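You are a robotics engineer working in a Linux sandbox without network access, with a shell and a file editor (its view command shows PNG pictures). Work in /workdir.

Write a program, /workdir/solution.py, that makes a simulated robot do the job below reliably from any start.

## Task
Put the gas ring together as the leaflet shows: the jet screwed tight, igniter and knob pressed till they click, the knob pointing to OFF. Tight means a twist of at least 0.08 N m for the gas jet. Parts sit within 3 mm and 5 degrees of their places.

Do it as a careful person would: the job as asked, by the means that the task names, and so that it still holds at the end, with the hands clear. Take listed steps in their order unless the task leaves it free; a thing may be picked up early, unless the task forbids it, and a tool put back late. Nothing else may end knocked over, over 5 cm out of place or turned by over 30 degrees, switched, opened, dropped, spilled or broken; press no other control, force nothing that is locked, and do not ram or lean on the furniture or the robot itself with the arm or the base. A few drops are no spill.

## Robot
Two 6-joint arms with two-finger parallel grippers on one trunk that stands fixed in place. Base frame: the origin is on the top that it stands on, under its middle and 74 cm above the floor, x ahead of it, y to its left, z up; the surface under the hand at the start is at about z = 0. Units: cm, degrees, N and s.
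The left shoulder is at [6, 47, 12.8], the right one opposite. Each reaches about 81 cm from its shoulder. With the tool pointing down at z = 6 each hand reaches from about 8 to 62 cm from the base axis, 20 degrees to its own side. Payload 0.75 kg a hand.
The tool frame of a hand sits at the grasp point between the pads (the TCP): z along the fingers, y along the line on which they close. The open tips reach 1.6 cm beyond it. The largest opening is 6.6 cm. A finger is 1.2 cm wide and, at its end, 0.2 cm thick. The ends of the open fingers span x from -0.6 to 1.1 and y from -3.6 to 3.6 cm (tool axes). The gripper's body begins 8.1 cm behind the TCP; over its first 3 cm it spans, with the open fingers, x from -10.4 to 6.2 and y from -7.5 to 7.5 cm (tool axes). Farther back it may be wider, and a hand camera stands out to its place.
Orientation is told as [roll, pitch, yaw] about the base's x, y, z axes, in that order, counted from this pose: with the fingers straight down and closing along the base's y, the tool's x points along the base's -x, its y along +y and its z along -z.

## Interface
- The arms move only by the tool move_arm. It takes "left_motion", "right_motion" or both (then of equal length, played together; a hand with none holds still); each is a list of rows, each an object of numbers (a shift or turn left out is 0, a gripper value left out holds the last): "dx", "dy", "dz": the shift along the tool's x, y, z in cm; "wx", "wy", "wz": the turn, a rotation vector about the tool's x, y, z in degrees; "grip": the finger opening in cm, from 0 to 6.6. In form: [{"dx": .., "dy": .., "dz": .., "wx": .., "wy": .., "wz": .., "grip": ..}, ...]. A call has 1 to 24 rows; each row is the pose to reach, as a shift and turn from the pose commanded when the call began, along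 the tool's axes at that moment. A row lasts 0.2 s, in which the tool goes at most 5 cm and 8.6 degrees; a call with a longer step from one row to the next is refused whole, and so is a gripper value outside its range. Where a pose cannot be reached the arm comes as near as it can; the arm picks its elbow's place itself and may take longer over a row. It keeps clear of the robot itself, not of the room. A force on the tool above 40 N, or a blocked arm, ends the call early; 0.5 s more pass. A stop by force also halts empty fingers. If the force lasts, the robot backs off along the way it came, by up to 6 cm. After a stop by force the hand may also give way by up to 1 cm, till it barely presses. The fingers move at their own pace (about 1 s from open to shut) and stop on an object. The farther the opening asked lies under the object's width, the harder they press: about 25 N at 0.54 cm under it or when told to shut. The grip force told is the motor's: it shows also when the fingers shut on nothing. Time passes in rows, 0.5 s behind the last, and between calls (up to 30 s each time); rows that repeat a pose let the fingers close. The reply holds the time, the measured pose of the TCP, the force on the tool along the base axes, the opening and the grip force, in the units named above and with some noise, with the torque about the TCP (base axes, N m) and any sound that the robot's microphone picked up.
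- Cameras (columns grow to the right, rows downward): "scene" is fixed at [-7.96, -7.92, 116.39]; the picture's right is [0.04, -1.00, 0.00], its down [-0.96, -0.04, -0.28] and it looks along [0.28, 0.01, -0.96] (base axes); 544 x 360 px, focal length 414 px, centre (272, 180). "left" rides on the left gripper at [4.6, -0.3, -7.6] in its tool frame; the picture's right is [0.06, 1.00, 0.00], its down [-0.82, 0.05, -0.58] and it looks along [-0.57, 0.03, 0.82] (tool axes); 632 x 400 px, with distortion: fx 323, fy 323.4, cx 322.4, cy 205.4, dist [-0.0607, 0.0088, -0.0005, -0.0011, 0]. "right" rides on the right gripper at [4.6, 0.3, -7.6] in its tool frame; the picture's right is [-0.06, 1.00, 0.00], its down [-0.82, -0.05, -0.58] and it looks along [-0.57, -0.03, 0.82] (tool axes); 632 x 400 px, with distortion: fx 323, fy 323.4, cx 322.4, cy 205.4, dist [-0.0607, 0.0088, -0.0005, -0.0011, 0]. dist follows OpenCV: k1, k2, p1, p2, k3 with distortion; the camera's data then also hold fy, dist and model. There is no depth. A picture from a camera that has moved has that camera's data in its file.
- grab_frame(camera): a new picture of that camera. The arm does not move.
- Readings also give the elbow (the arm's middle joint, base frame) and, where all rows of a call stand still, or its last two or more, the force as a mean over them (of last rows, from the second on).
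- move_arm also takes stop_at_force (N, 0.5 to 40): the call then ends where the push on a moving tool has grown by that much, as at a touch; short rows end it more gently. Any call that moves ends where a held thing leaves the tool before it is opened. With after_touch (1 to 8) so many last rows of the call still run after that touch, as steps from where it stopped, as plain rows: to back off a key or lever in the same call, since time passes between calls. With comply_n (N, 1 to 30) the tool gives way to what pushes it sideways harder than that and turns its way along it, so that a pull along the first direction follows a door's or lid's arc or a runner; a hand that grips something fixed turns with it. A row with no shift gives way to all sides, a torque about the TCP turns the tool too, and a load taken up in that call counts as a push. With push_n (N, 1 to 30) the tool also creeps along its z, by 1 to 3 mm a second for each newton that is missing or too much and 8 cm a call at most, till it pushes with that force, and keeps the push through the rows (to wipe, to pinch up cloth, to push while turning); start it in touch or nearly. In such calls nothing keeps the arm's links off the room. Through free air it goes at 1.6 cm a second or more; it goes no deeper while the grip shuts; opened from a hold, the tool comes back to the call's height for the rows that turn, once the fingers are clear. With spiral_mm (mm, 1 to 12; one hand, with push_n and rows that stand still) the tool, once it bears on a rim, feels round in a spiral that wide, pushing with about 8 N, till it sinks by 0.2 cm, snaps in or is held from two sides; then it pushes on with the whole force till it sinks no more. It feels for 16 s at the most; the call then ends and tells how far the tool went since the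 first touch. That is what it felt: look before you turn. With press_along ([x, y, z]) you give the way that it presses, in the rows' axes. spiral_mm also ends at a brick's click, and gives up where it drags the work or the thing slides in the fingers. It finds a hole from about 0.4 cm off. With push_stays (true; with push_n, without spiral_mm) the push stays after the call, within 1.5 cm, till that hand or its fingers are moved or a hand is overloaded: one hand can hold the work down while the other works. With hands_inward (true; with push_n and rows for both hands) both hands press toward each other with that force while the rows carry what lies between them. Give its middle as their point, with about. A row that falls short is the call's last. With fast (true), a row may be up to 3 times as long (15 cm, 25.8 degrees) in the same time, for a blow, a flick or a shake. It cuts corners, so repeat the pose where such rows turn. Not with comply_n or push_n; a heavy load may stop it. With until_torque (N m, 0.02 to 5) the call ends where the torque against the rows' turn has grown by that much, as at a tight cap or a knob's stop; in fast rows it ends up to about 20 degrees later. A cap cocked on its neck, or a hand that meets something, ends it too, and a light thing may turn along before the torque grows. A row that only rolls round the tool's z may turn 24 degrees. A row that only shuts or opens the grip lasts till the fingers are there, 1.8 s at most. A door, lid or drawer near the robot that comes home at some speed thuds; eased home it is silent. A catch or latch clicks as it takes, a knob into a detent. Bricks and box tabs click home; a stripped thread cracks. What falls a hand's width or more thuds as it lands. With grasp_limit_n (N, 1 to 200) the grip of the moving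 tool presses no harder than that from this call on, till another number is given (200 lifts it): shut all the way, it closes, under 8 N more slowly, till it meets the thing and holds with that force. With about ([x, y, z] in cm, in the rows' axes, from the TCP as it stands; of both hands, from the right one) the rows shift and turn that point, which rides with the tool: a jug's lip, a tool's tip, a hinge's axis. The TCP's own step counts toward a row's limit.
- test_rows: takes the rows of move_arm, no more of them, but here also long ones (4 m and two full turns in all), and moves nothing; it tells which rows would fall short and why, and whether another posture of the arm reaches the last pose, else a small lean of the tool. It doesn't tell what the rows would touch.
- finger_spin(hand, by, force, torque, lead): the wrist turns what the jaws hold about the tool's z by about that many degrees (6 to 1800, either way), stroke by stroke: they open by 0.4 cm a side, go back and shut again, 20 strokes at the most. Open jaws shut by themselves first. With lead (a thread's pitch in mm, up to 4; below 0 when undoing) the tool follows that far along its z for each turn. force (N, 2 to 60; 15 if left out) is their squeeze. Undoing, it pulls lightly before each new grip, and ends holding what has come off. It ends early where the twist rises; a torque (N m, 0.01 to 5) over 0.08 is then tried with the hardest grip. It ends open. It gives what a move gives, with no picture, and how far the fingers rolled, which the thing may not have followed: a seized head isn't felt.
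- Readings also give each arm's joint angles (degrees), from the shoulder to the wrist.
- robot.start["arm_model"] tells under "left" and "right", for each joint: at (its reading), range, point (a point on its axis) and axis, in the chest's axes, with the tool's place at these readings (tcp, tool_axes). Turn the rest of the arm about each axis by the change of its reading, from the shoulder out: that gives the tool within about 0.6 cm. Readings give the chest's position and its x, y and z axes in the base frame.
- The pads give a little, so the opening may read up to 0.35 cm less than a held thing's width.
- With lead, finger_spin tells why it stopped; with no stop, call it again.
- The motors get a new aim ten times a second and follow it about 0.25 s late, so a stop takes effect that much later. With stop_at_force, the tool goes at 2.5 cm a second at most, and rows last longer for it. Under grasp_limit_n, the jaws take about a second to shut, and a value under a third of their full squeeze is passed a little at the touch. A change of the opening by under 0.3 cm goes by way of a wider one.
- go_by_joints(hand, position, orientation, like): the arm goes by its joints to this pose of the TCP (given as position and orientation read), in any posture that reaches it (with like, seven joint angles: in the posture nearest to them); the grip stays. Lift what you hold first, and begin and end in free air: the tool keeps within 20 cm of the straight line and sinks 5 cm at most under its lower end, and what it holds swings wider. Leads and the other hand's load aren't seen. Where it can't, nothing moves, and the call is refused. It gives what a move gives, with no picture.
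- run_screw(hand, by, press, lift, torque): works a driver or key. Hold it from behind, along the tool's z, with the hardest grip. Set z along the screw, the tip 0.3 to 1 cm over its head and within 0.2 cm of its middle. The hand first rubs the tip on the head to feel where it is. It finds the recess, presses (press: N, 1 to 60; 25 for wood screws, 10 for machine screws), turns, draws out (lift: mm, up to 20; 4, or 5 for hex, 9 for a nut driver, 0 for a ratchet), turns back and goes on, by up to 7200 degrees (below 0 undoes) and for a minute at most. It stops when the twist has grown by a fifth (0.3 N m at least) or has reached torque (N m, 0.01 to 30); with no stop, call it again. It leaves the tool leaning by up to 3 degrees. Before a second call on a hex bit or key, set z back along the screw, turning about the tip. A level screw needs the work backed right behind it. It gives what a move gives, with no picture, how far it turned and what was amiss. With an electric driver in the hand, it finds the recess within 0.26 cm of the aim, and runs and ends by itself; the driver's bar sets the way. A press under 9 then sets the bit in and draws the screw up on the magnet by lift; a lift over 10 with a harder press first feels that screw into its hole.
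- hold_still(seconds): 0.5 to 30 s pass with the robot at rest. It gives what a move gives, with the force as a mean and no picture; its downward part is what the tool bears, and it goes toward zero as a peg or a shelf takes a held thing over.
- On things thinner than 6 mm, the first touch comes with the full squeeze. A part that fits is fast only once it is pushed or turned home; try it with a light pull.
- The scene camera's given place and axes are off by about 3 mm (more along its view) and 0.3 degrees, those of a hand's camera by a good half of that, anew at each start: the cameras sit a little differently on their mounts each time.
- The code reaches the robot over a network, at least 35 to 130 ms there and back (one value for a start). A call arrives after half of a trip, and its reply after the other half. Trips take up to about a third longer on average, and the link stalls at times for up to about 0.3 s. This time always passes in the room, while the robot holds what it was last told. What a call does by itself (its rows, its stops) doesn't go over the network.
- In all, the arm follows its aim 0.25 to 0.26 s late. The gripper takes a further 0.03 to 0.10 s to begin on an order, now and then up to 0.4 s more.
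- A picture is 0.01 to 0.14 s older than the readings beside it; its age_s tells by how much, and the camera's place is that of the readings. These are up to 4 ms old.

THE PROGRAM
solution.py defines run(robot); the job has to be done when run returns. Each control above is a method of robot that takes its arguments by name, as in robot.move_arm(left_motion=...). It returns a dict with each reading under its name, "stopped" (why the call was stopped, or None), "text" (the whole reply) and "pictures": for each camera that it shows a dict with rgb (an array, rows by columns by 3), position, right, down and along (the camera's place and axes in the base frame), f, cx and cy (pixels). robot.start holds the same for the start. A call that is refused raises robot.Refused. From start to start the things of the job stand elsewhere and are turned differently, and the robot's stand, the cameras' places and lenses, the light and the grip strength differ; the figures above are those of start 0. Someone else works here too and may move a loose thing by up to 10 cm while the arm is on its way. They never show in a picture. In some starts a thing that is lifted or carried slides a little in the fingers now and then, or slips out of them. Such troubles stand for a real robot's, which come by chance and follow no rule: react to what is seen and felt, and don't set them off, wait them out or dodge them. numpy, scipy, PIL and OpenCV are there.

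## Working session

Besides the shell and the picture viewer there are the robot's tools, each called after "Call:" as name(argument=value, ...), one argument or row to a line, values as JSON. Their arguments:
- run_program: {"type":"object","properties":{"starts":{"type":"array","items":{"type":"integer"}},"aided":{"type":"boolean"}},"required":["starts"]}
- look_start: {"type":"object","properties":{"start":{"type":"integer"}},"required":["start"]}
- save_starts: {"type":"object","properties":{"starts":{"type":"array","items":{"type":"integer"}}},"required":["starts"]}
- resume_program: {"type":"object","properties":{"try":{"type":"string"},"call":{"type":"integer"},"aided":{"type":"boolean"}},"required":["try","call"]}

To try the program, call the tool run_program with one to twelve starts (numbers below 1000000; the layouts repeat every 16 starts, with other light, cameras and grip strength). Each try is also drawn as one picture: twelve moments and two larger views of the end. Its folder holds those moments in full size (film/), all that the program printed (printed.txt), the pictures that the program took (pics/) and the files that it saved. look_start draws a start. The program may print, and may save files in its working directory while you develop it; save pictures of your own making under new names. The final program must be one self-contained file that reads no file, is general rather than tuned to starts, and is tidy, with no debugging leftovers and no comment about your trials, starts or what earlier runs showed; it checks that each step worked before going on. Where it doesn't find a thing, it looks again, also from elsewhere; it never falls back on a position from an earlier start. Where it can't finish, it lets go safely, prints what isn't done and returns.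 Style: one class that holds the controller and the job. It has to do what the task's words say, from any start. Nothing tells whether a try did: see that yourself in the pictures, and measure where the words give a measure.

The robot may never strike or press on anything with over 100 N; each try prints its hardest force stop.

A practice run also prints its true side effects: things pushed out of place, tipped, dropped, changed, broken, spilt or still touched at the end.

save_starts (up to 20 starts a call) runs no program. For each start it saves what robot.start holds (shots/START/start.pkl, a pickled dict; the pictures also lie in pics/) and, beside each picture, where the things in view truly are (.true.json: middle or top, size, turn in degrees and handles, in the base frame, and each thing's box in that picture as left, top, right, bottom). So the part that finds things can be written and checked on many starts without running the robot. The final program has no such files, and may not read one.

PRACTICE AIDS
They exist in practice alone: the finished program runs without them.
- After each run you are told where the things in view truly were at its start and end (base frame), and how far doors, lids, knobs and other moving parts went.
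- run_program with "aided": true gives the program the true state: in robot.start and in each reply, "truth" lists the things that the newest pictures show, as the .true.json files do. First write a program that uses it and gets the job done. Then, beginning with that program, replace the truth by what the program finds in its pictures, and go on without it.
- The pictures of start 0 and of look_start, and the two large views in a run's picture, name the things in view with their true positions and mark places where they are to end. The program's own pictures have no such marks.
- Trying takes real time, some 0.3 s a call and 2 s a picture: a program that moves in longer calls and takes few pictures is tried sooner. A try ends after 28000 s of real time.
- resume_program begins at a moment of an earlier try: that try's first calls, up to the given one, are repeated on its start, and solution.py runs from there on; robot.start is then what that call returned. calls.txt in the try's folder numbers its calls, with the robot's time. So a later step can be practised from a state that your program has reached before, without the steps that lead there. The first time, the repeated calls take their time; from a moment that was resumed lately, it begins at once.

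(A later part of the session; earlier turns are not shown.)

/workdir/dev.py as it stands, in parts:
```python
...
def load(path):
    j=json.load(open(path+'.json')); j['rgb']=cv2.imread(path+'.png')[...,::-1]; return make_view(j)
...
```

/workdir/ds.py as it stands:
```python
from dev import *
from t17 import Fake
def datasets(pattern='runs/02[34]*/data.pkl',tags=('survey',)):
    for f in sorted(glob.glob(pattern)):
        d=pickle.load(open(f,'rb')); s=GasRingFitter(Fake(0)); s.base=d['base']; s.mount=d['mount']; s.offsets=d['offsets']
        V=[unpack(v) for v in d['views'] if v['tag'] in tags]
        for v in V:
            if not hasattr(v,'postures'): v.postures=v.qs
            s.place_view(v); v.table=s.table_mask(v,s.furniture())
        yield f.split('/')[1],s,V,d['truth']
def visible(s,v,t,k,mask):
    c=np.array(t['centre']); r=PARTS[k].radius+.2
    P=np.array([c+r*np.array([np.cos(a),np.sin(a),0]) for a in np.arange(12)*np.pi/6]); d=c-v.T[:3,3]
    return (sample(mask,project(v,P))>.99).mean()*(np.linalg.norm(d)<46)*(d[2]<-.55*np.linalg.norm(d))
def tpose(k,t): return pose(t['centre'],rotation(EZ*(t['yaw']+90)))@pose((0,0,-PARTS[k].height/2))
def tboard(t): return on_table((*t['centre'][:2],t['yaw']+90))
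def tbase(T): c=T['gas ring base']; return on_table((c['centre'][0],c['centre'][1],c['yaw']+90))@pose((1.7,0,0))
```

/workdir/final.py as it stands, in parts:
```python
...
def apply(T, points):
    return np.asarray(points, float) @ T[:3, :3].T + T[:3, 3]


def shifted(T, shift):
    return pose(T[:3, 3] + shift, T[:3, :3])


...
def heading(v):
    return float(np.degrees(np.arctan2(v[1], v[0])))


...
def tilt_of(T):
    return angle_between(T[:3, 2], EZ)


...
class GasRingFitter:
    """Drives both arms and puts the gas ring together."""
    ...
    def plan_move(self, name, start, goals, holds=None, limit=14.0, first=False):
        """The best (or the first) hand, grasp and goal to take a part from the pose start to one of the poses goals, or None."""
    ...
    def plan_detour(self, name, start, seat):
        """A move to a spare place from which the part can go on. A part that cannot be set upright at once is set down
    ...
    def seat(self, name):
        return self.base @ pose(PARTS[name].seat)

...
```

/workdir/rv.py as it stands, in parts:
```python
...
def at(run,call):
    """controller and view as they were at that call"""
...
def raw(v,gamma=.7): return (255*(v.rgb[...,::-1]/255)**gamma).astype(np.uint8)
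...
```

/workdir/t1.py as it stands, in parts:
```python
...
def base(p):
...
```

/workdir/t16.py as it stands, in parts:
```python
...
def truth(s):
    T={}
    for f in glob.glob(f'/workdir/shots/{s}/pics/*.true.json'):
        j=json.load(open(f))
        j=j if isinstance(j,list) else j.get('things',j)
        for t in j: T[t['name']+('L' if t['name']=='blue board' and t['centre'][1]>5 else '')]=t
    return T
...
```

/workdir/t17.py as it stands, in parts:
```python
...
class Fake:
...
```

```bash
cd /workdir && cat src/g_survey.py; cat exp.py rv.py summ.sh dev_solution.py build.py
```

```text
    # ------------------------------------------------------------ finding the base

    def scene_view(self):
        """A picture of the fixed camera, with the arms masked."""
        view = self.grab("scene")
        for hand in HANDS:
            blank(view, view.free, arm_spheres(hand, self.joints(hand), finger_spheres(self.width(hand))))
        return view

    @staticmethod
    def base_in_scene(view):
        """The base's pose as the fixed camera shows it, or None: a white deck on a coloured table, then its edges."""
        light, yellow, red = tones(cv2.GaussianBlur(view.rgb, (0, 0), 1.0))
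        table = project(view, [(x, y, 0) for x in range(5, 55, 2) for y in range(-55, 56, 2)])
        table = table[sample(view.free, table) > 0.99]
        brightest = np.argsort(sample(light, table))[-len(table) // 16:]
        white = [np.median(sample(tone, table[brightest])) for tone in (light, yellow, red)]
        whiteness = ramp(light - white[0], -0.9, -0.4) * ramp(np.hypot(yellow - white[1], red - white[2]), 0.2, 0.08)
        whiteness = ((whiteness - 0.5) * view.free).astype(np.float32)
        deck = [(x, y, DECK) for x in np.arange(-14.5, 10, 2) for y in np.arange(-10.5, 11, 3)]
        shell = np.array(upright(BASE_OUTLINE, 0, DECK))
        guesses = []
        for x, y, yaw in itertools.product(range(20, 54, 2), range(-24, 25, 2), range(-30, 31, 10)):
            T = on_table((x, y, yaw))
            hull = cv2.convexHull(project(view, apply(T, shell)).astype(np.float32))[:, 0]
            around = hull.mean(0) + 1.22 * (np.linspace(hull, np.roll(hull, 1, 0), 6) - hull.mean(0))
            guesses.append((sample(whiteness, project(view, apply(T, deck))).mean()
                            - 0.7 * sample(whiteness, around).mean(), T))
        camera, tried = inverse(view.T), []
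        for _, T in sorted(guesses, key=lambda guess: -guess[0])[:600]:
            if any(np.linalg.norm(difference(T, other) / (3, 3, 1, 1, 1, 12)) < 1 for other in tried):
                continue
            tried.append(T)
            x, _, (match,) = fit_edges([(view, BASE, lambda x: camera @ T @ on_table(x), ())], np.zeros(3),
                                       lambda x: x / (3, 3, 8), (8, 6, 4, 3, 2), 2.5)
            if match.share > 0.62 and match.count > 70:
                return T @ on_table(x)
        return None

    def find_base(self):
        """Takes the arms aside and finds the base; if they hide it there, they move and it is looked for again."""
        for aside in (PARKED, (30, 44, 34), (46, 46, 16)):
            for hand in HANDS:
                self.park(hand, aside)
            T = self.base_in_scene(self.scene_view())
            if T is not None:
                if self.base is None or np.linalg.norm(difference(T, self.base) / (1.2, 1.2, 1, 1, 1, 4)) > 1:
                    self.move_base(T)
                self.base_lost = False
                return
        raise Trouble("the base was not found")

    def viewpoint(self, hand, target, distance, yaw, tilt, row=-0.15):
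        """The tool's pose from which the camera shows target that far away, above the fingers."""
        camera = pose(axes=rotation(yaw * EZ) @ rotation(tilt * EY) @ TOOL_DOWN) @ self.mount[hand]
        return shifted(camera @ inverse(self.mount[hand]), target - apply(camera, distance * unit((0, row, 1))))

    def easy(self, hand, T, obstacles, strain=1.6):
        q = joints_for(hand, T)
        return joint_strain(q) < strain and min(self.gap(hand, [q], self.carried(hand, WIDE), obstacles), own_room(hand, q, WIDE)) > 1.3

    def calibrate(self):
        """Finds each camera's place on its hand and the offsets of the joints, from pictures of the base."""
        both = []
        for hand in HANDS:
            views, sightings = [], []
            for yaw, tilt, distance in ((0, 10, 26), (-50, 0, 22), (-100, 15, 24), (45, 20, 22), (-25, -10, 27), (-75, 25, 28), (20, 0, 30)):
                poses = (self.viewpoint(hand, apply(self.base, (-5, aside * SIDE[hand], DECK)), distance, yaw * SIDE[hand], tilt)
                         for aside in range(0, 14, 2))
                T = next((T for T in poses if self.easy(hand, T, self.obstacles())), None)
                if T is None:
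                    continue
                self.travel(hand, T, 3.5 if len(views) == 1 else WIDE)
                views.append(self.look(hand))
                if len(views) >= 4:
                    self.calibrate_mount(hand, views)
                    sightings = [found for found in (self.see_base(self.place_view(view)) for view in views) if found]
                if len(sightings) >= 4:
                    break
            if len(sightings) < 3:
                raise Trouble("the %s camera does not make out the base" % hand)
            both += sightings
            self.park(hand)
        self.solve_offsets(both)

    # ------------------------------------------------------------ looking for parts

    def sweep(self, cells, wanted, reach=44):
        """Yields pictures that show the cells (points), the most wanted ones first, until next to none is left unseen."""
        wanted = np.array(wanted, float)
        total = wanted.sum()
        while wanted.sum() > 0.004 * total:
            options, obstacles, now = [], self.obstacles(), {hand: self.joints(hand) for hand in HANDS}
            for target in cells[self.chance.choice(len(cells), 500, p=wanted / wanted.sum())]:
                hand = HANDS[int(target[1] < self.chance.normal(0, 8))]
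                T = self.viewpoint(hand, target, self.chance.uniform(0.65, 0.85) * reach, self.chance.uniform(-180, 180),
                                   self.chance.uniform(-40, 5), self.chance.uniform(-0.4, -0.1))
                q = joints_for(hand, T)
                if joint_strain(q) < 1.6 and T[0, 3] > 8 and abs(T[1, 3]) < 55:
                    options.append(Record(hand=hand, T=T, shown=self.shown(hand, T, cells, reach),
                                          effort=100 + np.abs(q - now[hand]).max() + 30 * (hand != self.busy)))

            def worth(option):
                return wanted @ option.shown / option.effort

            options = list(itertools.islice((o for o in sorted(options, key=worth, reverse=True) if self.easy(o.hand, o.T, obstacles)), 8))
            for option in options:
                option.shown &= self.unhidden(apply(option.T, self.mount[option.hand][:3, 3]), cells)
            best = max(options, key=worth, default=None)
            if best is None or wanted @ best.shown < 0.002 * total:
                return
            wanted[best.shown] = 0
            self.travel(best.hand, best.T, WIDE)
            yield self.look(best.hand)

    def shown(self, hand, T, cells, reach):
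        """Which cells the camera has well in its picture with the tool at T."""
        lens = Record(**{**vars(self.lenses[hand]), "T": T @ self.mount[hand]})
        ray = cells - lens.T[:3, 3]
        distance = np.linalg.norm(ray, axis=1)
        return (sample(lens.free, project(lens, cells)) > 0.99) & (distance < reach) & (ray[:, 2] < -0.6 * distance)

    def unhidden(self, eye, cells):
        return first_hit(self.furniture(), eye, unit(cells - eye)) > np.linalg.norm(cells - eye, axis=1) - 0.5

    def table_mask(self, view, things):
        """Where the picture shows neither these things nor the robot."""
        height, width = view.free.shape
        rays = camera_rays(view, np.mgrid[0:height:4, 0:width:4][::-1].reshape(2, -1).T + 1.5) @ view.T[:3, :3].T
        clear = np.isinf(first_hit(things, view.T[:3, 3], rays)).reshape(-(-height // 4), -1).astype(np.float32)
        mask = view.free * cv2.resize(cv2.erode(clear, np.ones((3, 3), np.uint8)), (width, height), interpolation=cv2.INTER_NEAREST)
        for hand in HANDS:
            spheres = arm_spheres(hand, view.postures[hand], finger_spheres(WIDE)[::3])
            blank(view, mask, spheres[:9] if hand == view.hand else spheres)
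        return mask

    def in_reach(self, point):
        across = point[1] - self.base[1, 3]
        return 2 < point[0] < 62 and -62 < across and point[1] < self.wall and min(np.linalg.norm(point - shoulder(hand)) for hand in HANDS) < 62

    def table_cells(self):
        """Points all over the free table that the arms can reach."""
        cells = np.array([(x, y, 0.8) for x in np.arange(4, 62, 2.5) for y in np.arange(-65, 66, 2.5)])
        keep = np.array([self.in_reach(cell) for cell in cells])
        for solids, T in self.furniture():
            keep &= np.min([distance_to(solid, apply(inverse(T), cells)) for solid in solids], 0) > 0.5
        return cells[keep]

    def recognise(self, name, views, point, turn, distance=2.0):
        """Tries the ways in which the part can rest near point. Returns the fit that the pictures bear out best."""
        view, fits, ground = views[-1], [], self.ground(name, point)
        for tilt in RESTS[name]:
            turns = range(0, 360, 20) if tilt % 180 or name == KNOB else turn + np.arange(0, 90, 10 if name == SUPPORT else 90)
            found = [self.slid_to_fit(name, T, view, distance) for each in turns
                     for T in rests_about(name, rotation(each * EZ) @ rotation(tilt * EY), point, ground)]
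            found = sorted(found, key=lambda guess: -guess[0])[:7 if name == BODY else 4]
            spread = (0.5, 0.5, 0.25, *[8 if tilt % 180 else 4] * 2, 12)
            found = [self.refine(name, T, [view], spread, (7, 5, 3, 2)) for score, T in found if score > 0.15]
            for fit in sorted(found, key=lambda fit: -fit.quality)[:2]:
                for each in marked_turns(name, fit.T, view) if name in MARKS else (0,):
                    fits.append(self.refine(name, fit.T @ turned(EZ, each), views, spread, (5, 4, 3, 2, 2)))
                    fits[-1].quality *= 0.9 if tilt else 1.0
                    if name == JET:
                        fits[-1].quality *= 1 + 0.15 * bore_agreement(view, fits[-1].T, self.hiders(view, JET))
        return max(fits, key=lambda fit: fit.quality, default=Record(quality=0.0))

    def pick_out(self, name, views, refuted=()):
        """The part's likeliest pose in these pictures, apart from the things already known and from refuted points.
        A part that has been carried is looked for on the base as well."""
        spots = [spot for view in views for spot in spot_part(name, view, self.table_mask(view, self.furniture() + self.parts(name)))]
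        if name in self.handled:
            things = self.furniture()[:2] + [thing for thing in self.parts(name) if thing[0] is not PARTS[BOWL].solids]
            spots += [spot for view in views for spot in spot_part(name, view, self.table_mask(view, things), DECK - 0.6)
                      if self.over_base(pose(spot.point))]
        spots = [spot for spot in spots if self.in_reach(spot.point) and all(np.linalg.norm((spot.point - point)[:2]) > 1.5 for point in refuted)]
        best = Record(T=None, belief=0.0)
        for spot in sorted(spots, key=lambda spot: -spot.score)[:6]:
            if spot.score > max(best.belief, 0.4):
                fit = self.recognise(name, [spot.view], spot.point, spot.turn)
                if fit.quality * spot.score > best.belief:
                    best = Record(T=fit.T, belief=fit.quality * spot.score)
        return best

    def survey(self):
        """Looks over the whole table for the boards, the wall and the parts, the most striking ones first."""
        cells = self.table_cells()
        views = list(self.sweep(cells, np.ones(len(cells))))
        for view in views:
            view.table = self.table_mask(view, self.furniture())
        self.boards = spot_boards(blueness(views, BOARD_TOP))
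        self.wall = wood_ends(blueness(views, 0))
        for name in (SUPPORT, BOWL, CROWN, COVER, BODY, KNOB, JET, IGNITER):
            found = self.pick_out(name, views)
            if found.belief > 0.25:
                self.places[name] = found.T

    def close_views(self, name, point, axis=None):
        """Two pictures of what lies at point, from near by and from different sides; or one, as far along axis as can be."""
        obstacles, things, options = self.obstacles(), self.furniture() + self.parts(name), []
        things += [] if axis is None else [(BOARD, T) for T in self.boards]
        for hand, yaw, tilt, farther in itertools.product(HANDS, range(-180, 180, 30), range(-45, 31, 15), (0, 4, 9)):
            T = self.viewpoint(hand, point, 13 + 1.2 * PARTS[name].radius + farther, yaw, tilt)
            q, eye = joints_for(hand, T), apply(T, self.mount[hand][:3, 3])
            way = unit(eye - point)
            if joint_strain(q) < 2.5 and way[2] > 0.55:
                askew = 6 * (way[2] - 0.85) ** 2 if axis is None else 12 * ramp(abs(way @ axis), 0.75, 0)
                cost = joint_strain(q) + 0.25 * farther + askew + self.chance.uniform(0, 0.3) * len(self.tried)
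                options.append(Record(hand=hand, T=T, q=q, eye=eye, way=way, cost=cost))
        around = point + np.array([(0, 0, 0), *(0.9 * PARTS[name].radius * rotation(a * EZ)[0] for a in range(0, 360, 60))])
        views, taken = [], []
        for _ in range(2 if axis is None else 1):
            def effort(option):
                return option.cost + np.abs(option.q - self.joints(option.hand)).max() / 120 + (0.4 + 2 * len(taken)) * (option.hand != self.busy)

            def suits(option):
                hidden = first_hit(things, option.eye, unit(around - option.eye)) < np.linalg.norm(around - option.eye, axis=1) - 1.0
                return hidden.sum() < 2 and self.easy(option.hand, option.T, obstacles, 2.5)

            fresh = [option for option in options if all(angle_between(option.way, other.way) > 30 for other in taken)]
            best = next((option for option in sorted(fresh, key=effort) if suits(option)), None)
            if best:
                self.travel(best.hand, best.T, WIDE)
                views.append(self.look(best.hand))
                taken.append(best)
        return views

    def search(self, name, around, refuted):
        """Looks over the table for the part, beginning around that point. Returns its likeliest pose, or None."""
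        cells, best = self.table_cells(), Record(T=None, belief=0.12)
        if name in self.handled:
            cells = np.vstack([cells, apply(self.base, [(x, y, DECK + 0.8) for x in range(-14, 10, 3) for y in range(-10, 11, 3)])])
        near = np.zeros(len(cells)) if around is None else np.linalg.norm((cells - around)[:, :2], axis=1) < 13
        for wanted in (near, np.ones(len(cells))):
            for view in self.sweep(cells, wanted, 34 if wanted is near else 38) if wanted.any() else ():
                best = max(best, self.pick_out(name, [view], refuted), key=lambda found: found.belief)
                if best.belief > 0.36:
                    break
            if best.belief > 0.25:
                break
        return best.T

    def examine(self, name, guess, views):
        """The part's pose near guess, as close pictures show it, or None."""
        part = PARTS[name]
        self.measure_boards(views[-1], guess[:3, 3])
        fit = self.refine(name, self.slid_to_fit(name, guess, views[-1], 1.2)[1], views, (0.5, 0.5, 0.3, 5, 5, 10))
        if not self.over_base(guess) or fit.quality < 0.6:
            fresh = self.recognise(name, views, apply(guess, part.middle), heading(guess[:2, 0]))
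            fit = max(fit, fresh, key=lambda fit: fit.quality)
        if fit.quality < 0.45:
            return None
        return self.tell_ends(fit.T) if name == JET and 60 < tilt_of(fit.T) < 120 else fit.T

    def tell_ends(self, T):
        """The pose of a lying jet, T or its reverse, as a look at one of its ends shows it."""
        self.places[JET] = T
        for view in self.close_views(JET, apply(T, PARTS[JET].middle), T[:3, 2]):
            self.measure_boards(view, T[:3, 3])
            fits = [self.refine(JET, self.slid_to_fit(JET, way, view, 0.5)[1], [view], (0.3, 0.3, 0.1, 3, 3, 5))
                    for way in (T, T @ pose(JET_BARREL * EZ) @ turned(EY, 180))]
            T = max(fits, key=lambda fit: fit.quality + 0.4 * bore_agreement(view, fit.T, self.hiders(view, JET))).T
        return T

    def locate(self, name):
        """Finds the part and measures its pose from near by."""
        guess, refuted = self.places.get(name), []
        around = None if guess is None else apply(guess, PARTS[name].middle)
        for _ in range(7):
            if guess is None and self.searches < 6:
                self.searches += 1
                guess = self.search(name, around, refuted)
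            if guess is None:
                refuted = []
                continue
            point = apply(guess, PARTS[name].middle)
            self.places[name] = guess
            views = self.close_views(name, point)
            off = self.offset(name)
            if views and max(off.aside, off.above) < 1 and self.attempt(self.inspect, name, views) and self.in_place(name):
                return
            T = self.examine(name, guess, views) if views else None
            if T is not None:
                self.places[name] = T
                if self.over_base(T):
                    self.inspect(name, views)
                return
            refuted.append(point)
            found = self.pick_out(name, views, refuted)
            guess = found.T if found.belief > 0.25 else None
        raise Trouble("the %s was not found" % name)
import sys; sys.path.insert(0,'/workdir')
from dev import *
import copy,traceback
def f2(v): return '['+' '.join('%.2f'%x for x in np.ravel(v))+']'
class X(GasRingFitter):
    KEEP='offsets mount command command_known pushed lenses busy base wall boards places load fitted handled clicked ncall truth'.split()
    def __init__(s,robot):
        s.f=open('log.txt','w'); s.views=[]; s.truth={}; s.tag=''; s.ncall=0; s.t0=time.time(); s.upd(robot.start); super().__init__(robot)
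    LIMIT=2700; TROUBLES=9; ntrouble=0
    def guard(s):
        if time.time()-s.t0>s.LIMIT or s.ntrouble>s.TROUBLES or os.path.exists('/workdir/STOP'): raise SystemError('dev guard')
    def log(s,*a): print(*a,file=s.f,flush=True)
    def upd(s,r):
        for t in r.get('truth') or []: s.truth[t['name']+('L' if t['name']=='blue board' and t['centre'][1]>5 else '')]=t
    def note(s,r):
        s.ncall+=1; s.upd(r); s.guard()
        ex=[l[:230] for l in r['text'].split('\n') if not l.startswith(('left_','right_','right j','left j','chest','time','stops so','hardest','truth'))]
        if ex and 'torque grew' not in str(ex): s.log('    #%d t=%.1f'%(s.ncall,r['time_s']),ex)
        return super().note(r)
    def grab(s,camera):
        s.ncall+=1; r=s.robot.grab_frame(camera=camera); s.upd(r); s.inview=[t['name'] for t in r.get('truth') or []]; return make_view(r['pictures'][camera])
    def look(s,h):
        v=super().look(h); v.tag=s.tag; v.call=s.ncall; v.truth=copy.deepcopy(s.truth); v.inview=s.inview
        v.state=pickle.dumps(dict(base=s.base,places=s.places,fitted=s.fitted,boards=s.boards,load={k:l and (l.name,l.in_tool,l.hold.pad,l.hold.width) for k,l in s.load.items()}))
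        s.views.append(pack(v)); s.last=v; return v
    def save(s):
        for v in s.views: v['tool']=forward(v['hand'],v['angles']+s.offsets[v['hand']]); v['T']=v['tool']@s.mount[v['hand']]
        pickle.dump(dict(views=s.views,base=s.base,truth=s.truth,offsets=s.offsets,mount=s.mount),open('data.pkl','wb'))
    def true_base(s):
        c=s.truth['gas ring base']; return on_table((c['centre'][0],c['centre'][1],c['yaw']+90))@pose((1.7,0,0))
    def check(s,label):
        pickle.dump({k:getattr(s,k) for k in s.KEEP},open(f'state_{s.ncall}.pkl','wb')); s.log('CHECKPOINT',s.ncall,label,'t=%.0f real=%.0f'%(s.reply['time_s'],time.time()-s.t0))
    def restore(s,path):
        vars(s).update(pickle.load(open('/workdir/runs/'+path,'rb'))); s.upd(s.robot.start)
    def err(s,k,T):
        t=s.truth.get(k)
        if not t or T is None: return ''
        return 'err%s T%.0f/%s'%(f2(apply(T,PARTS[k].middle)-t['centre']),tilt_of(T),t['tilt'])+('' if PARTS[k].round else ' y%.0f'%wrap(heading(T[:2,0])-t['yaw']-90,90 if k==SUPPORT else 360))
    def rel(s,k):
        if k not in s.truth or 'gas ring base' not in s.truth: return ''
        t=s.truth[k]; c=s.truth['gas ring base']
        return 'TRUE %s y%s t%s'%(f2(apply(inverse(s.true_base()),t['centre'])-PARTS[k].middle-PARTS[k].seat),t['yaw']-c['yaw'],t['tilt'])
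    def off(s,k,T=None):
        o=inverse(s.seat(k))@(s.places[k] if T is None else T); return 'SEEN %s y%.1f t%.1f'%(f2(apply(o,PARTS[k].middle)-PARTS[k].middle),heading(o[:2,0]),tilt_of(o))
    def st(s,h): return '#%d F%s w%.2f'%(s.ncall,f2(s.force(h)),s.width(h))
    # wrappers
    def attempt(s,step,*a):
        s.trouble0=s.trouble; s.trouble=None; r=super().attempt(step,*a)
        if s.trouble: s.ntrouble+=1; s.log('!! TROUBLE in',step.__name__,'#%d'%s.ncall,s.trouble[:200])
        s.trouble=s.trouble or s.trouble0; return r
    def calibrate(s):
        s.tag='calib'; super().calibrate()
        if s.truth: s.log('calib',f2(difference(s.base,s.true_base())))
    def survey(s):
        s.tag='survey'; super().survey(); s.log('survey: wall-base %.1f boards %d'%(s.wall-s.base[1,3],len(s.boards)),'missing',[k for k in PARTS if k not in s.places])
        for k,T in s.places.items(): s.log('   ',k,f2(T[:3,3]),s.err(k,T))
    def assemble(s,k):
        s.check(k); return super().assemble(k)
    def locate(s,k):
        s.tag='locate '+k; super().locate(k); s.log('located',k,'#%d'%s.ncall,f2(s.places[k][:3,3]),s.err(k,s.places[k]))
    def examine(s,k,g,views):
        T=super().examine(k,g,views)
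        if T is None: s.log('  examine failed',k,'#%d'%s.ncall,len(views),f2(g[:3,3]),s.err(k,g))
        return T
    def tell_ends(s,T):
        s.tag='ends gas jet'; R=super().tell_ends(T); s.log('  tell_ends',f2(T[:3,2]),f2(R[:3,2]),'#%d'%s.ncall); return R
    def search(s,k,*a):
        n=s.ncall; T=super().search(k,*a); s.log('  search',k,'#%d-%d'%(n,s.ncall),T is not None and f2(T[:3,3]),s.err(k,T)); return T
    def refine(s,k,*a,**kw):
        s.fit=super().refine(k,*a,**kw); return s.fit
    def approach(s,k,plan,*a):
        s.tag='approach '+k; s.log('approach',k,plan.hand,'tilt',plan.tilt,'cost %.1f'%plan.cost,'pad',plan.hold.pad[[0,2]],'goal',f2(plan.goal[:3,3]),'T%.0f'%tilt_of(plan.goal),'real=%.0f'%(time.time()-s.t0))
        try: super().approach(k,plan,*a)
        finally: s.log('  down q%.2f'%s.fit.quality,s.err(k,s.places[k]),'miss',f2(difference(s.tool(plan.hand),s.places[k]@plan.tool)),s.st(plan.hand))
    def measure_load(s,h,v):
        l=s.load[h]; old=l.in_tool; s.tag='held '+l.name
        try: s.fit=super().measure_load(h,v); return s.fit
        finally: s.log('  load q%.2f s%.2f'%(s.fit.quality,s.fit.share),f2(difference(l.in_tool@pose(PARTS[l.name].middle),old@pose(PARTS[l.name].middle))),s.err(l.name,v.tool@l.in_tool),s.st(h))
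    def measure_base(s,v):
        old=s.base; T=super().measure_base(v); s.log('     base',T is not None and f2(difference(T,old))); return T
    def see_both(s,h):
        seen=super().see_both(h); l=s.load[h]; s.log('     ',s.off(l.name,s.base@inverse(seen)@s.tool(h)@l.in_tool),s.rel(l.name)); return seen
    def line_up(s,h,ob):
        g=super().line_up(h,ob); l=s.load[h]; s.log('  lined up',f2(difference(s.tool(h)@l.in_tool,g@l.in_tool)),s.st(h)); return g
    def lower(s,h,g):
        r=super().lower(h,g); l=s.load[h]; s.log('  lowered %.2f'%r,f2(difference(s.tool(h)@l.in_tool,g@l.in_tool)),s.st(h),s.rel(l.name)); return r
    def feel_for_seat(s,h,f):
        T=s.tool(h); super().feel_for_seat(h,f); s.log('  SPIRAL',f2(difference(s.tool(h),T)),s.st(h),s.rel(s.load[h].name))
    def press_home(s,h,ob):
        r=super().press_home(h,ob); s.log('  press_home',r,s.st(h)); return r
    def shut_on(s,h,g):
        r=super().shut_on(h,g); s.gf=s.reply[h+'_grip_force']
        if not r: s.log('  shut_on failed',s.st(h))
        return r
    def twist_jet(s,h,*a,**k):
        r=super().twist_jet(h,*a,**k); s.log('  twist',a,'%.0f'%r[0],r[1],f2(apply(s.tool(h),SPINNING.pad)-apply(s.seat(JET),SPINNING.point)),'#%d'%s.ncall,'g%.0f'%s.gf,s.rel(JET)[15:]); return r
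    def inspect(s,k,views):
        try: return super().inspect(k,views)
        finally: s.log('INSPECT',k,'#%d q%.2f'%(s.ncall,s.fit.quality),s.off(k),s.rel(k),s.in_place(k))
def dev_run(robot,state=None,upto=None):
    s=X(robot)
    try:
        if state:
            s.restore(state); s.get_ready=lambda: True
            asm=s.assemble; s.assemble=lambda k: k in s.fitted or asm(k)
        if upto:
            asm2=s.assemble; s.assemble=lambda k: list(PARTS).index(k)<=list(PARTS).index(upto) and asm2(k)
        s.run()
    except Exception: s.log(traceback.format_exc()); print(traceback.format_exc()[-600:])
    finally:
        import resource; s.log('END t=%.0f real=%.0f calls %d cpu=%.0f mem=%.0f'%(s.reply['time_s'],time.time()-s.t0,s.ncall,time.process_time(),resource.getrusage(0).ru_maxrss/1e3),len(s.fitted)); s.save()
from dev import *
from t17 import Fake
from ds import tpose,tbase
_D={}
def data(run):
    if run not in _D: _D[run]=pickle.load(open(glob.glob(f'/workdir/runs/{run}/data.pkl')[0],'rb'))
    return _D[run]
def at(run,call):
    """controller and view as they were at that call"""
    d=data(run); p=next(v for v in d['views'] if v['call']==call); s=GasRingFitter(Fake(0)); s.mount=d['mount']; s.offsets=d['offsets']
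    v=unpack(p); st=pickle.loads(v.state); s.base=st['base']; s.places=st['places']; s.fitted=st['fitted']; s.boards=st['boards']
    s.load={h:l and Record(name=l[0],in_tool=l[1],hold=Record(pad=l[2],width=l[3])) for h,l in st['load'].items()}
    s.joints=lambda h: v.postures[h]
    for k in s.fitted:
        if k in s.places: s.places[k]=s.levelled(k)
    return s,v
def things(s,v):
    out=[(BASE,s.base)]+[(PARTS[k].solids,T) for k,T in s.places.items() if s.over_base(T)]
    l=s.load[v.hand]
    return out+([(PARTS[l.name].solids,v.tool@l.in_tool)] if l else [])
def raw(v,gamma=.7): return (255*(v.rgb[...,::-1]/255)**gamma).astype(np.uint8)
def sheet(ims,out,cols=2):
    while len(ims)%cols: ims.append(np.zeros_like(ims[0]))
    cv2.imwrite(out,np.vstack([np.hstack(ims[i:i+cols]) for i in range(0,len(ims),cols)]))
for d in /workdir/runs/$1_*; do echo "== $(basename $d) $(date -r $d/solution.py +%T) $(date -r $d/log.txt +%T)"; grep -h "TROUBLE\|^END\|^survey\|search\|tell_ends\|failed\|press_home False\|Error\|INSPECT.*False" $d/log.txt | cut -c1-140; grep -h "CHECKPOINT" $d/log.txt | awk '{printf "%s:%s ",$2,$(NF-1)}'; echo; grep -h "twist" $d/log.txt | awk '{printf "%s%s ",$4,substr($5,1,1)} END{print $10}'; done
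import sys; sys.path.insert(0,'/workdir')
from exp import *
def run(robot): dev_run(robot)
import glob
src=''.join(open(f).read() for f in sorted(glob.glob('/workdir/src/[a-z]_*.py')))
open('/workdir/final.py','w').write(src); compile(src,'final.py','exec'); print(len(src.splitlines()),'lines')
```

```bash
cd /workdir && cat src/b_kin.py src/d_world.py; grep -n "igniter" runs/033_start15/log.txt | cut -c1-150 | head -20; cat t17.py | head -30
```

```text
# ---------------------------------------------------------------- the arms

HANDS = ("left", "right")
SIDE = {"left": 1.0, "right": -1.0}
OTHER = {"left": "right", "right": "left"}
HOVER, CRUISE = 4.0, 7.5
WIDE = 6.6
PARKED = (35, 41, 22)
UPPER_ARM, FOREARM, HAND_LENGTH = np.array([6.0, 0.0, 30.0]), 30.0, 19.97
JOINT_LOW = np.array([-175.0, -104, 2, -175, -105, -175])
JOINT_HIGH = np.array([175.0, 70, 178, 175, 126, 175])


def shoulder(hand):
    return np.array([6.0, 47.0 * SIDE[hand], 12.8])


def arm_frames(hand, q):
    """Frames of the upper arm, the forearm, the rolled forearm, the wrist and the tool at the six joint angles q."""
    s = -SIDE[hand]
    upper = pose(shoulder(hand)) @ turned(EZ, s * q[0]) @ turned(EY, q[1])
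    fore = upper @ pose(UPPER_ARM) @ turned(EY, q[2])
    rolled = fore @ pose(FOREARM * EZ) @ turned(EZ, s * q[3])
    wrist = rolled @ turned(EY, q[4])
    return upper, fore, rolled, wrist, wrist @ turned(EZ, s * q[5]) @ pose(HAND_LENGTH * EZ)


def forward(hand, q):
    return arm_frames(hand, q)[-1]


def joints_for(hand, T):
    """Joint angles (elbow up, wrist not flipped) for a tool pose, or None beyond the arm's length."""
    s = -SIDE[hand]
    w = T[:3, 3] - HAND_LENGTH * T[:3, 2] - shoulder(hand)
    upper, span = np.linalg.norm(UPPER_ARM), np.linalg.norm(w)
    if not 2 < span < upper + FOREARM - 0.05:
        return None
    crank = np.degrees(np.arctan2(UPPER_ARM[0], UPPER_ARM[2]))
    at_shoulder = np.degrees(np.arccos((span ** 2 + upper ** 2 - FOREARM ** 2) / (2 * span * upper)))
    bend = np.degrees(np.arccos((span ** 2 - upper ** 2 - FOREARM ** 2) / (2 * upper * FOREARM)))
    q1, q2, q3 = heading(w), heading([w[2], np.hypot(w[0], w[1])]) - at_shoulder - crank, bend + crank
    M = (rotation(q1 * EZ) @ rotation((q2 + q3) * EY)).T @ T[:3, :3]
    q5 = np.degrees(np.arccos(np.clip(M[2, 2], -1, 1)))
    return np.array([s * q1, q2, q3, s * heading(M[:2, 2]), q5, s * heading([-M[2, 0], M[2, 1]])])


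def friction_band(hand, q, laden):
    """Middle and half width of the band in which each joint rests beside its command (degrees):
    gravity pulls it off, the more with a heavy part in the hand, and friction grows with that load."""
    upper, fore, rolled, wrist, tool = arm_frames(hand, q)
    outward, hang = np.cross(upper[:3, 1], EZ), np.cross(EZ, tool[:3, 2] - 0.25 * tool[:3, 0])
    elbow = 0.55 * fore[:3, 2] @ outward + 0.25 * tool[:3, 2] @ outward
    sag = np.array([0, 0.9 * np.sin(np.radians(q[1] + 11.3)) + 0.8 * elbow + 0.3 * laden, elbow + 0.7 * laden,
                    -0.55 * SIDE[hand] * hang @ rolled[:3, 2], 0.55 * hang @ wrist[:3, 1], 0])
    return sag, np.array([0.18, 0.25, 0.2, 0.18, 0.17, 0.2]) + 0.5 * np.abs(sag)


def jacobian(hand, q, point=(0, 0, 0)):
    """The step (cm, degrees) of a point of the tool for one degree of each joint."""
    T = forward(hand, q) @ pose(point)
    return np.array([difference(forward(hand, q + d) @ pose(point), T) for d in 0.01 * np.eye(6)]).T / 0.01


# ---------------------------------------------------------------- room and clearance

ROOMY = 1.5


def distance_to(solid, points):
    """Distance of points from a solid; below zero inside."""
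    if solid.faces is not None:
        return (points @ solid.faces[0].T - solid.faces[1]).max(1)
    local = points - solid.at
    p = np.c_[np.hypot(local[:, 0], local[:, 1]), local[:, 2]][:, None] - solid.profile
    side = np.roll(solid.profile, -1, 0) - solid.profile
    along = np.clip(np.sum(p * side, 2) / np.sum(side * side, 1), 0, 1)
    distance = np.linalg.norm(p - along[..., None] * side, axis=2).min(1)
    crossed = ((p[..., 1] > 0) != (p[..., 1] > side[:, 1])) & (p[..., 0] < p[..., 1] * side[:, 0] / (side[:, 1] + 1e-12))
    return np.where(crossed.sum(1) % 2, -distance, distance)


def clearance(spheres, obstacles):
    """Least gap (ROOMY at most) between spheres (x, y, z, radius) and obstacles (solids, pose)."""
    least, reach = ROOMY, spheres[:, 3:] + ROOMY
    for solids, T in obstacles:
        local = (spheres[:, :3] - T[:3, 3]) @ T[:3, :3]
        low, high = np.array([s.low for s in solids]), np.array([s.high for s in solids])
        near = np.flatnonzero(np.all((local + reach > low.min(0)) & (local - reach < high.max(0)), 1))
        if len(near):
            touches = np.all(((local + reach)[near, None] > low) & ((local - reach)[near, None] < high), 2)
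            for number in np.flatnonzero(touches.any(0)):
                some = near[touches[:, number]]
                least = min(least, (distance_to(solids[number], local[some]) - spheres[some, 3]).min())
    return least


def moved(T, spheres):
    return np.c_[apply(T, spheres[:, :3]), spheres[:, 3]]


HAND_BODY = np.array([(x, y, -9.8, 2.7) for x in (-1.7, 1.7) for y in (-6, -3, 0, 3, 6)]
                     + [(5.3, y, -8.3, 2.0) for y in (-0.6, 0.6)] + [(-9, y, -12.2, 3.6) for y in (-1, 1)]
                     + [(-5, 0, -12.5, 2.8), (0, 0, -14, 4.0), (0, 0, -19.5, 4.3)])
FINGER = np.array([(x0 + (x1 - x0) * u, y0 + (y1 - y0) * v, z, radius)
                   for z, x0, x1, y0, y1, radius in ((1.55, -0.15, 0.85, 0.05, 0.15, 0.05), (1.0, -0.35, 0.95, 0.05, 0.4, 0.05),
                                                     (0.3, -0.6, 1.1, 0.1, 0.7, 0.05), (-0.6, -0.9, 1.25, 0.2, 1.1, 0.1),
                                                     (-1.7, -1.3, 1.45, 0.3, 1.6, 0.2), (-2.9, -1.7, 1.7, 0.5, 2.1, 0.3),
                                                     (-4.2, -2.2, 2.3, 0.7, 2.5, 0.5), (-5.6, -2.6, 2.7, 1.0, 2.3, 0.9))
                   for u in (0, 0.5, 1) for v in (0, 1)])


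def finger_spheres(width):
    one = FINGER + (0, width / 2, 0, 0)
    return np.vstack([one, one * (1, -1, 1, 1)])


def arm_spheres(hand, q, carried):
    """Spheres that fill the arm and its hand; carried are further ones that ride on the tool."""
    upper, fore, _, _, tool = arm_frames(hand, q)
    links = [(*apply(upper, (x, 0, z)), 4.6) for x, z in ((0, 12), (0, 18), (0, 24), (0, 29.5), (6, 30))]
    links += [(*apply(fore, (0, 0, z)), 4.3) for z in (6, 12, 18, 24)]
    return np.vstack([links, moved(tool, np.vstack([HAND_BODY, carried]))])


def blank(view, mask, spheres):
    """Clears the mask where the picture shows these spheres."""
    spheres = moved(inverse(view.T), spheres)
    for pixel, (x, y, depth, radius) in zip(to_pixels(view, spheres[:, :3]), spheres):
        if depth > radius:
            size = view.lens[0, 0] * (radius + 0.5) * np.linalg.norm((x, y, depth)) / depth ** 2
            cv2.circle(mask, tuple(map(int, pixel)), int(size), 0, -1)


def joint_strain(q):
    """How awkward a posture is: 0 for an easy one, infinite for one that the arm cannot hold."""
    if q is None:
        return np.inf
    room = np.minimum(q - JOINT_LOW, JOINT_HIGH - q)
    if room.min() < 3 or q[2] < 26 or q[4] < 14 or abs(q[3]) > 110:
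        return np.inf
    return float(np.sum(ramp(12 - room, 0, 9) ** 2) + 2 * ramp(50 - q[2], 0, 24) ** 2 + ramp(40 - q[4], 0, 26) ** 2
                 + 0.3 * (q[3] / 60) ** 2 + 0.15 * (q[5] / 120) ** 2)


TABLE = [block("wood", upright(rectangle(-60, 140, -140, 140), -30, 0))]
BOARD_TOP = 1.0
BOARD_HALF = np.array([15.0, 12.5])
BOARD = [prism("blue", rectangle(-BOARD_HALF[0], BOARD_HALF[0], -BOARD_HALF[1], BOARD_HALF[1]), 0, BOARD_TOP)]
HOLDER = [lathe("blue", [(0.35, BOARD_TOP), (1.05, BOARD_TOP), (1.05, 2.0), (0.35, 2.0)], (-9.3, 0))]
LEAFLET = [block("paper", [(x, y, z) for x, z in ((-9.65, 0), (9.65, 0), (0, 26.5)) for y in (-25, 25)])]
LEAFLET_ON_BASE = pose((24.2, 0, 0))
WALL = [block("wall", upright(rectangle(-100, 150, 0, 40), 0, 120))]
MAST = [lathe("robot", [(0, 0), (6, 0), (6, 12), (5, 16), (5, 70), (0, 70)])]
PEDESTALS = [lathe("robot", [(0, 0), (10.5, 0), (10.5, 7), (6.5, 12), (5.5, 17), (0, 17)], shoulder(hand)[:2]) for hand in HANDS]
KEEP_OUT = [lathe("robot", [(0, -2), (11.5, -2), (11.5, 9.4), (0, 9.4)], shoulder(hand)[:2]) for hand in HANDS]


def own_room(hand, q, width):
    """How far the hand is from the space round the pedestals into which the robot will not move it."""
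    half = np.array([(0.3, width / 2, 1.2, 0.1), (2.0, width / 2 + 1.9, -4.8, 0.4), (-1.6, width / 2 + 1.6, -4.6, 0.7), (-0.4, 1.5, -12.8, 5.1)])
    return clearance(moved(forward(hand, q), np.vstack([half, half * (1, -1, 1, 1)])), [(KEEP_OUT, np.eye(4))])
10:    igniter [22.67 53.16 0.36] err[0.07 0.41 -0.03] T86/90
63:CHECKPOINT 188 igniter t=330 real=523
64:located igniter #193 [22.82 52.85 0.19] err[0.18 0.11 -0.29] T89/90
65:!! TROUBLE in try_part #193 the igniter cannot be gripped where it lies
66:located igniter #197 [22.68 52.86 0.10] err[0.05 0.11 -0.41] T90/90
67:!! TROUBLE in try_part #197 the igniter cannot be gripped where it lies
68:located igniter #201 [22.88 52.76 0.10] err[0.26 0.02 -0.43] T91/90
69:!! TROUBLE in try_part #201 the igniter cannot be gripped where it lies
70:located igniter #205 [22.65 52.87 0.09] err[0.03 0.12 -0.43] T91/90
71:!! TROUBLE in try_part #205 the igniter cannot be gripped where it lies
72:located igniter #209 [22.90 52.72 0.09] err[0.27 -0.02 -0.43] T91/90
73:!! TROUBLE in try_part #209 the igniter cannot be gripped where it lies
74:located igniter #213 [22.68 52.88 0.13] err[0.05 0.14 -0.39] T91/90
75:!! TROUBLE in try_part #213 the igniter cannot be gripped where it lies
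76:located igniter #217 [22.88 52.76 0.11] err[0.26 0.01 -0.42] T91/90
77:!! TROUBLE in try_part #217 the igniter cannot be gripped where it lies
78:located igniter #221 [22.66 52.86 0.09] err[0.03 0.12 -0.42] T91/90
79:!! TROUBLE in try_part #221 the igniter cannot be gripped where it lies
80:located igniter #225 [22.88 52.78 0.11] err[0.25 0.03 -0.41] T91/90
81:!! TROUBLE in try_part #225 the igniter cannot be gripped where it lies
from dev import *
class Fake:
    def __init__(s,st): s.start=pickle.load(open(f'/workdir/shots/{st}/start.pkl','rb'))
def world(s,T,heading_=0):
    c=T['gas ring base']; s.base=pose((c['centre'][0]+1.7,c['centre'][1],0),rotation(EZ*(c['yaw']+90))); s.wall=c['centre'][1]+65
    s.boards=[pose((*t['centre'][:2],0),rotation(EZ*(t['yaw']+90))) for k,t in T.items() if 'board' in k]; s.places={}
    for k in PARTS:
        if k in T:
            t=T[k]; c=np.array(t['centre']); ly=t['tilt']>40
            s.places[k]=resting(k,rotation(EZ*(heading_ if ly else t['yaw']+90))@rotation(EY*t['tilt']*ly),c,relief(s.surfaces(k),c,PARTS[k].radius*1.45+2))
if __name__=='__main__':
  ALL=pickle.load(open('layouts.pkl','rb'))
  for st in map(int,sys.argv[1:]):
    s=GasRingFitter(Fake(st)); world(s,ALL[st]); out=[]; t=time.time()
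    for k,p in PARTS.items():
        seat=s.base@pose(p.seat)
        if k in s.places:
            b=s.plan_move(k,s.places[k],[seat]); tl=tilt_of(s.places[k])
            out.append(f"{k[-4:]}"+(f"(T{tl:.0f}/{ALL[st][k]['tilt']})" if max(tl,ALL[st][k]['tilt'])>1 else '')+':'+(f"{b.hand[0]}{b.tilt} c{b.cost:.1f}" if b else 'NONE'))
        s.places[k]=seat
    print(st,' | '.join(out),round(time.time()-t))
```

```bash
cd /workdir && cat > t55.py <<'E'
from rv import *
import exp
from t17 import Fake
s=GasRingFitter(Fake(15)); st=pickle.load(open('runs/033_start15/state_188.pkl','rb')); vars(s).update(st)
c,v=at('033_start15',193)
print('wall',s.wall,'base',s.base[:3,3],'truth',v.truth['igniter'], 'offs',s.offsets)
print([ (T[:2,3].round(1),round(heading(T[:2,0]))) for T in s.boards])
T0=s.places[IGNITER]; print(T0.round(2))
print({k:T[:3,3].round(1) for k,T in s.places.items()})
for dz in (0,0.15):
  for wall in (s.wall,s.wall+1,s.wall+3):
    w=s.wall; s.wall=wall
    T=shifted(T0,(0.5+dz-apply(T0,PARTS[IGNITER].middle)[2])*EZ); s.places[IGNITER]=T
    t=time.time(); p=s.plan_move(IGNITER,T,[s.seat(IGNITER)],limit=30); d=s.plan_detour(IGNITER,T,s.seat(IGNITER))
    print(dz,wall,p and (p.hand,p.tilt,p.cost),d and (d.hand,d.tilt,d.cost,d.goal[:3,3],tilt_of(d.goal)),time.time()-t)
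    s.wall=w
im=raw(v); cv2.imwrite('v/a.png',im)
E
python t55.py; sed -n 1,14p runs/033_start15/log.txt | cut -c1-150
```

```text
wall 72.75 base [35.45  8.53  0.  ] truth {'name': 'igniter', 'centre': [22.9, 54.4, 0.5], 'size': [1.0, 1.0, 3.4], 'yaw': 171.0, 'tilt': 90, 'foot_top_z': [-0.2, 1.2]} offs {'left': array([ 1.62,  0.33,  0.04, -4.14, -0.86, -1.36]), 'right': array([-0.19,  0.14, -0.18,  0.67, -0.12,  1.62])}
[(array([34.4, 38.1]), -10), (array([ 36.6, -21.8]), 9)]
[[ 0.01 -0.98  0.18 22.67]
 [ 0.07  0.18  0.98 53.16]
 [-1.    0.    0.07  0.36]
 [ 0.    0.    0.    1.  ]]
{'pan support': array([38.6, 36.5,  1.1]), 'flame crown': array([ 30.1, -10.4,   1. ]), 'burner cover': array([ 24.9, -35.8,   1. ]), 'burner body': array([ 18.1, -16.8,  -0.1]), 'control knob': array([15.9, 27.5,  0.4]), 'igniter': array([22.7, 53.2,  0.4]), 'gas jet': array([35.5,  8.6,  5.6]), 'drip bowl': array([35.6,  8.4,  4.6])}
0 72.75 ('left', 50, np.float64(6.187785846945648)) ('left', 50, np.float64(5.646763627913189), array([23.33, 13.44,  6.  ]), 0.0) 3.4829046726226807
0 73.75 ('left', 45, np.float64(5.673166601851782)) ('left', 45, np.float64(4.8247728477048755), array([23.33, 13.44,  6.  ]), 0.0) 3.2478067874908447
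0 75.75 ('left', -45, np.float64(5.213123433206146)) ('left', 45, np.float64(4.8247728477048755), array([23.33, 13.44,  6.  ]), 0.0) 3.2635622024536133
0.15 72.75 ('left', 50, np.float64(5.8238255868034505)) ('left', 50, np.float64(5.442282032992381), array([23.33, 13.44,  6.  ]), 0.0) 3.456214189529419
0.15 73.75 ('left', 45, np.float64(5.294037664348629)) ('left', 45, np.float64(4.6694566138052345), array([23.33, 13.44,  6.  ]), 0.0) 3.178640127182007
0.15 75.75 ('left', -45, np.float64(4.834429812587135)) ('left', -45, np.float64(4.648270244838565), array([23.33, 13.44,  6.  ]), 0.0) 3.151026487350464
calib [-0.00 0.21 0.00 0.00 0.00 0.05]
survey: wall-base 64.3 boards 2 missing []
    pan support [38.57 36.49 1.11] err[0.09 0.29 -0.05] T0/0 y-1
    drip bowl [51.77 -28.17 1.04] err[0.27 0.13 -0.04] T0/0 y-1
    flame crown [30.06 -10.38 1.01] err[0.25 0.40 -0.08] T1/0
    burner cover [24.88 -35.83 1.04] err[0.21 0.28 0.03] T9/0
    burner body [18.14 -16.84 -0.09] err[0.27 0.38 -0.11] T8/0
    control knob [15.90 27.52 0.44] err[0.21 0.31 0.39] T1/0 y-2
    gas jet [21.59 28.88 0.92] err[0.09 0.29 -0.15] T1/0
    igniter [22.67 53.16 0.36] err[0.07 0.41 -0.03] T86/90
CHECKPOINT 71 gas jet t=126 real=243
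located gas jet #76 [21.56 28.82 0.94] err[0.07 0.23 -0.13] T1/0
approach gas jet left tilt 0 cost 1.0 pad [0.   1.05] goal [35.50 8.48 5.62] T0 real=274
  down q0.80 err[0.08 0.21 -0.08] T1/0 miss [0.02 -0.01 0.09 0.01 -0.20 0.24] #81 F[0.30 1.00 1.40] w3.42
```

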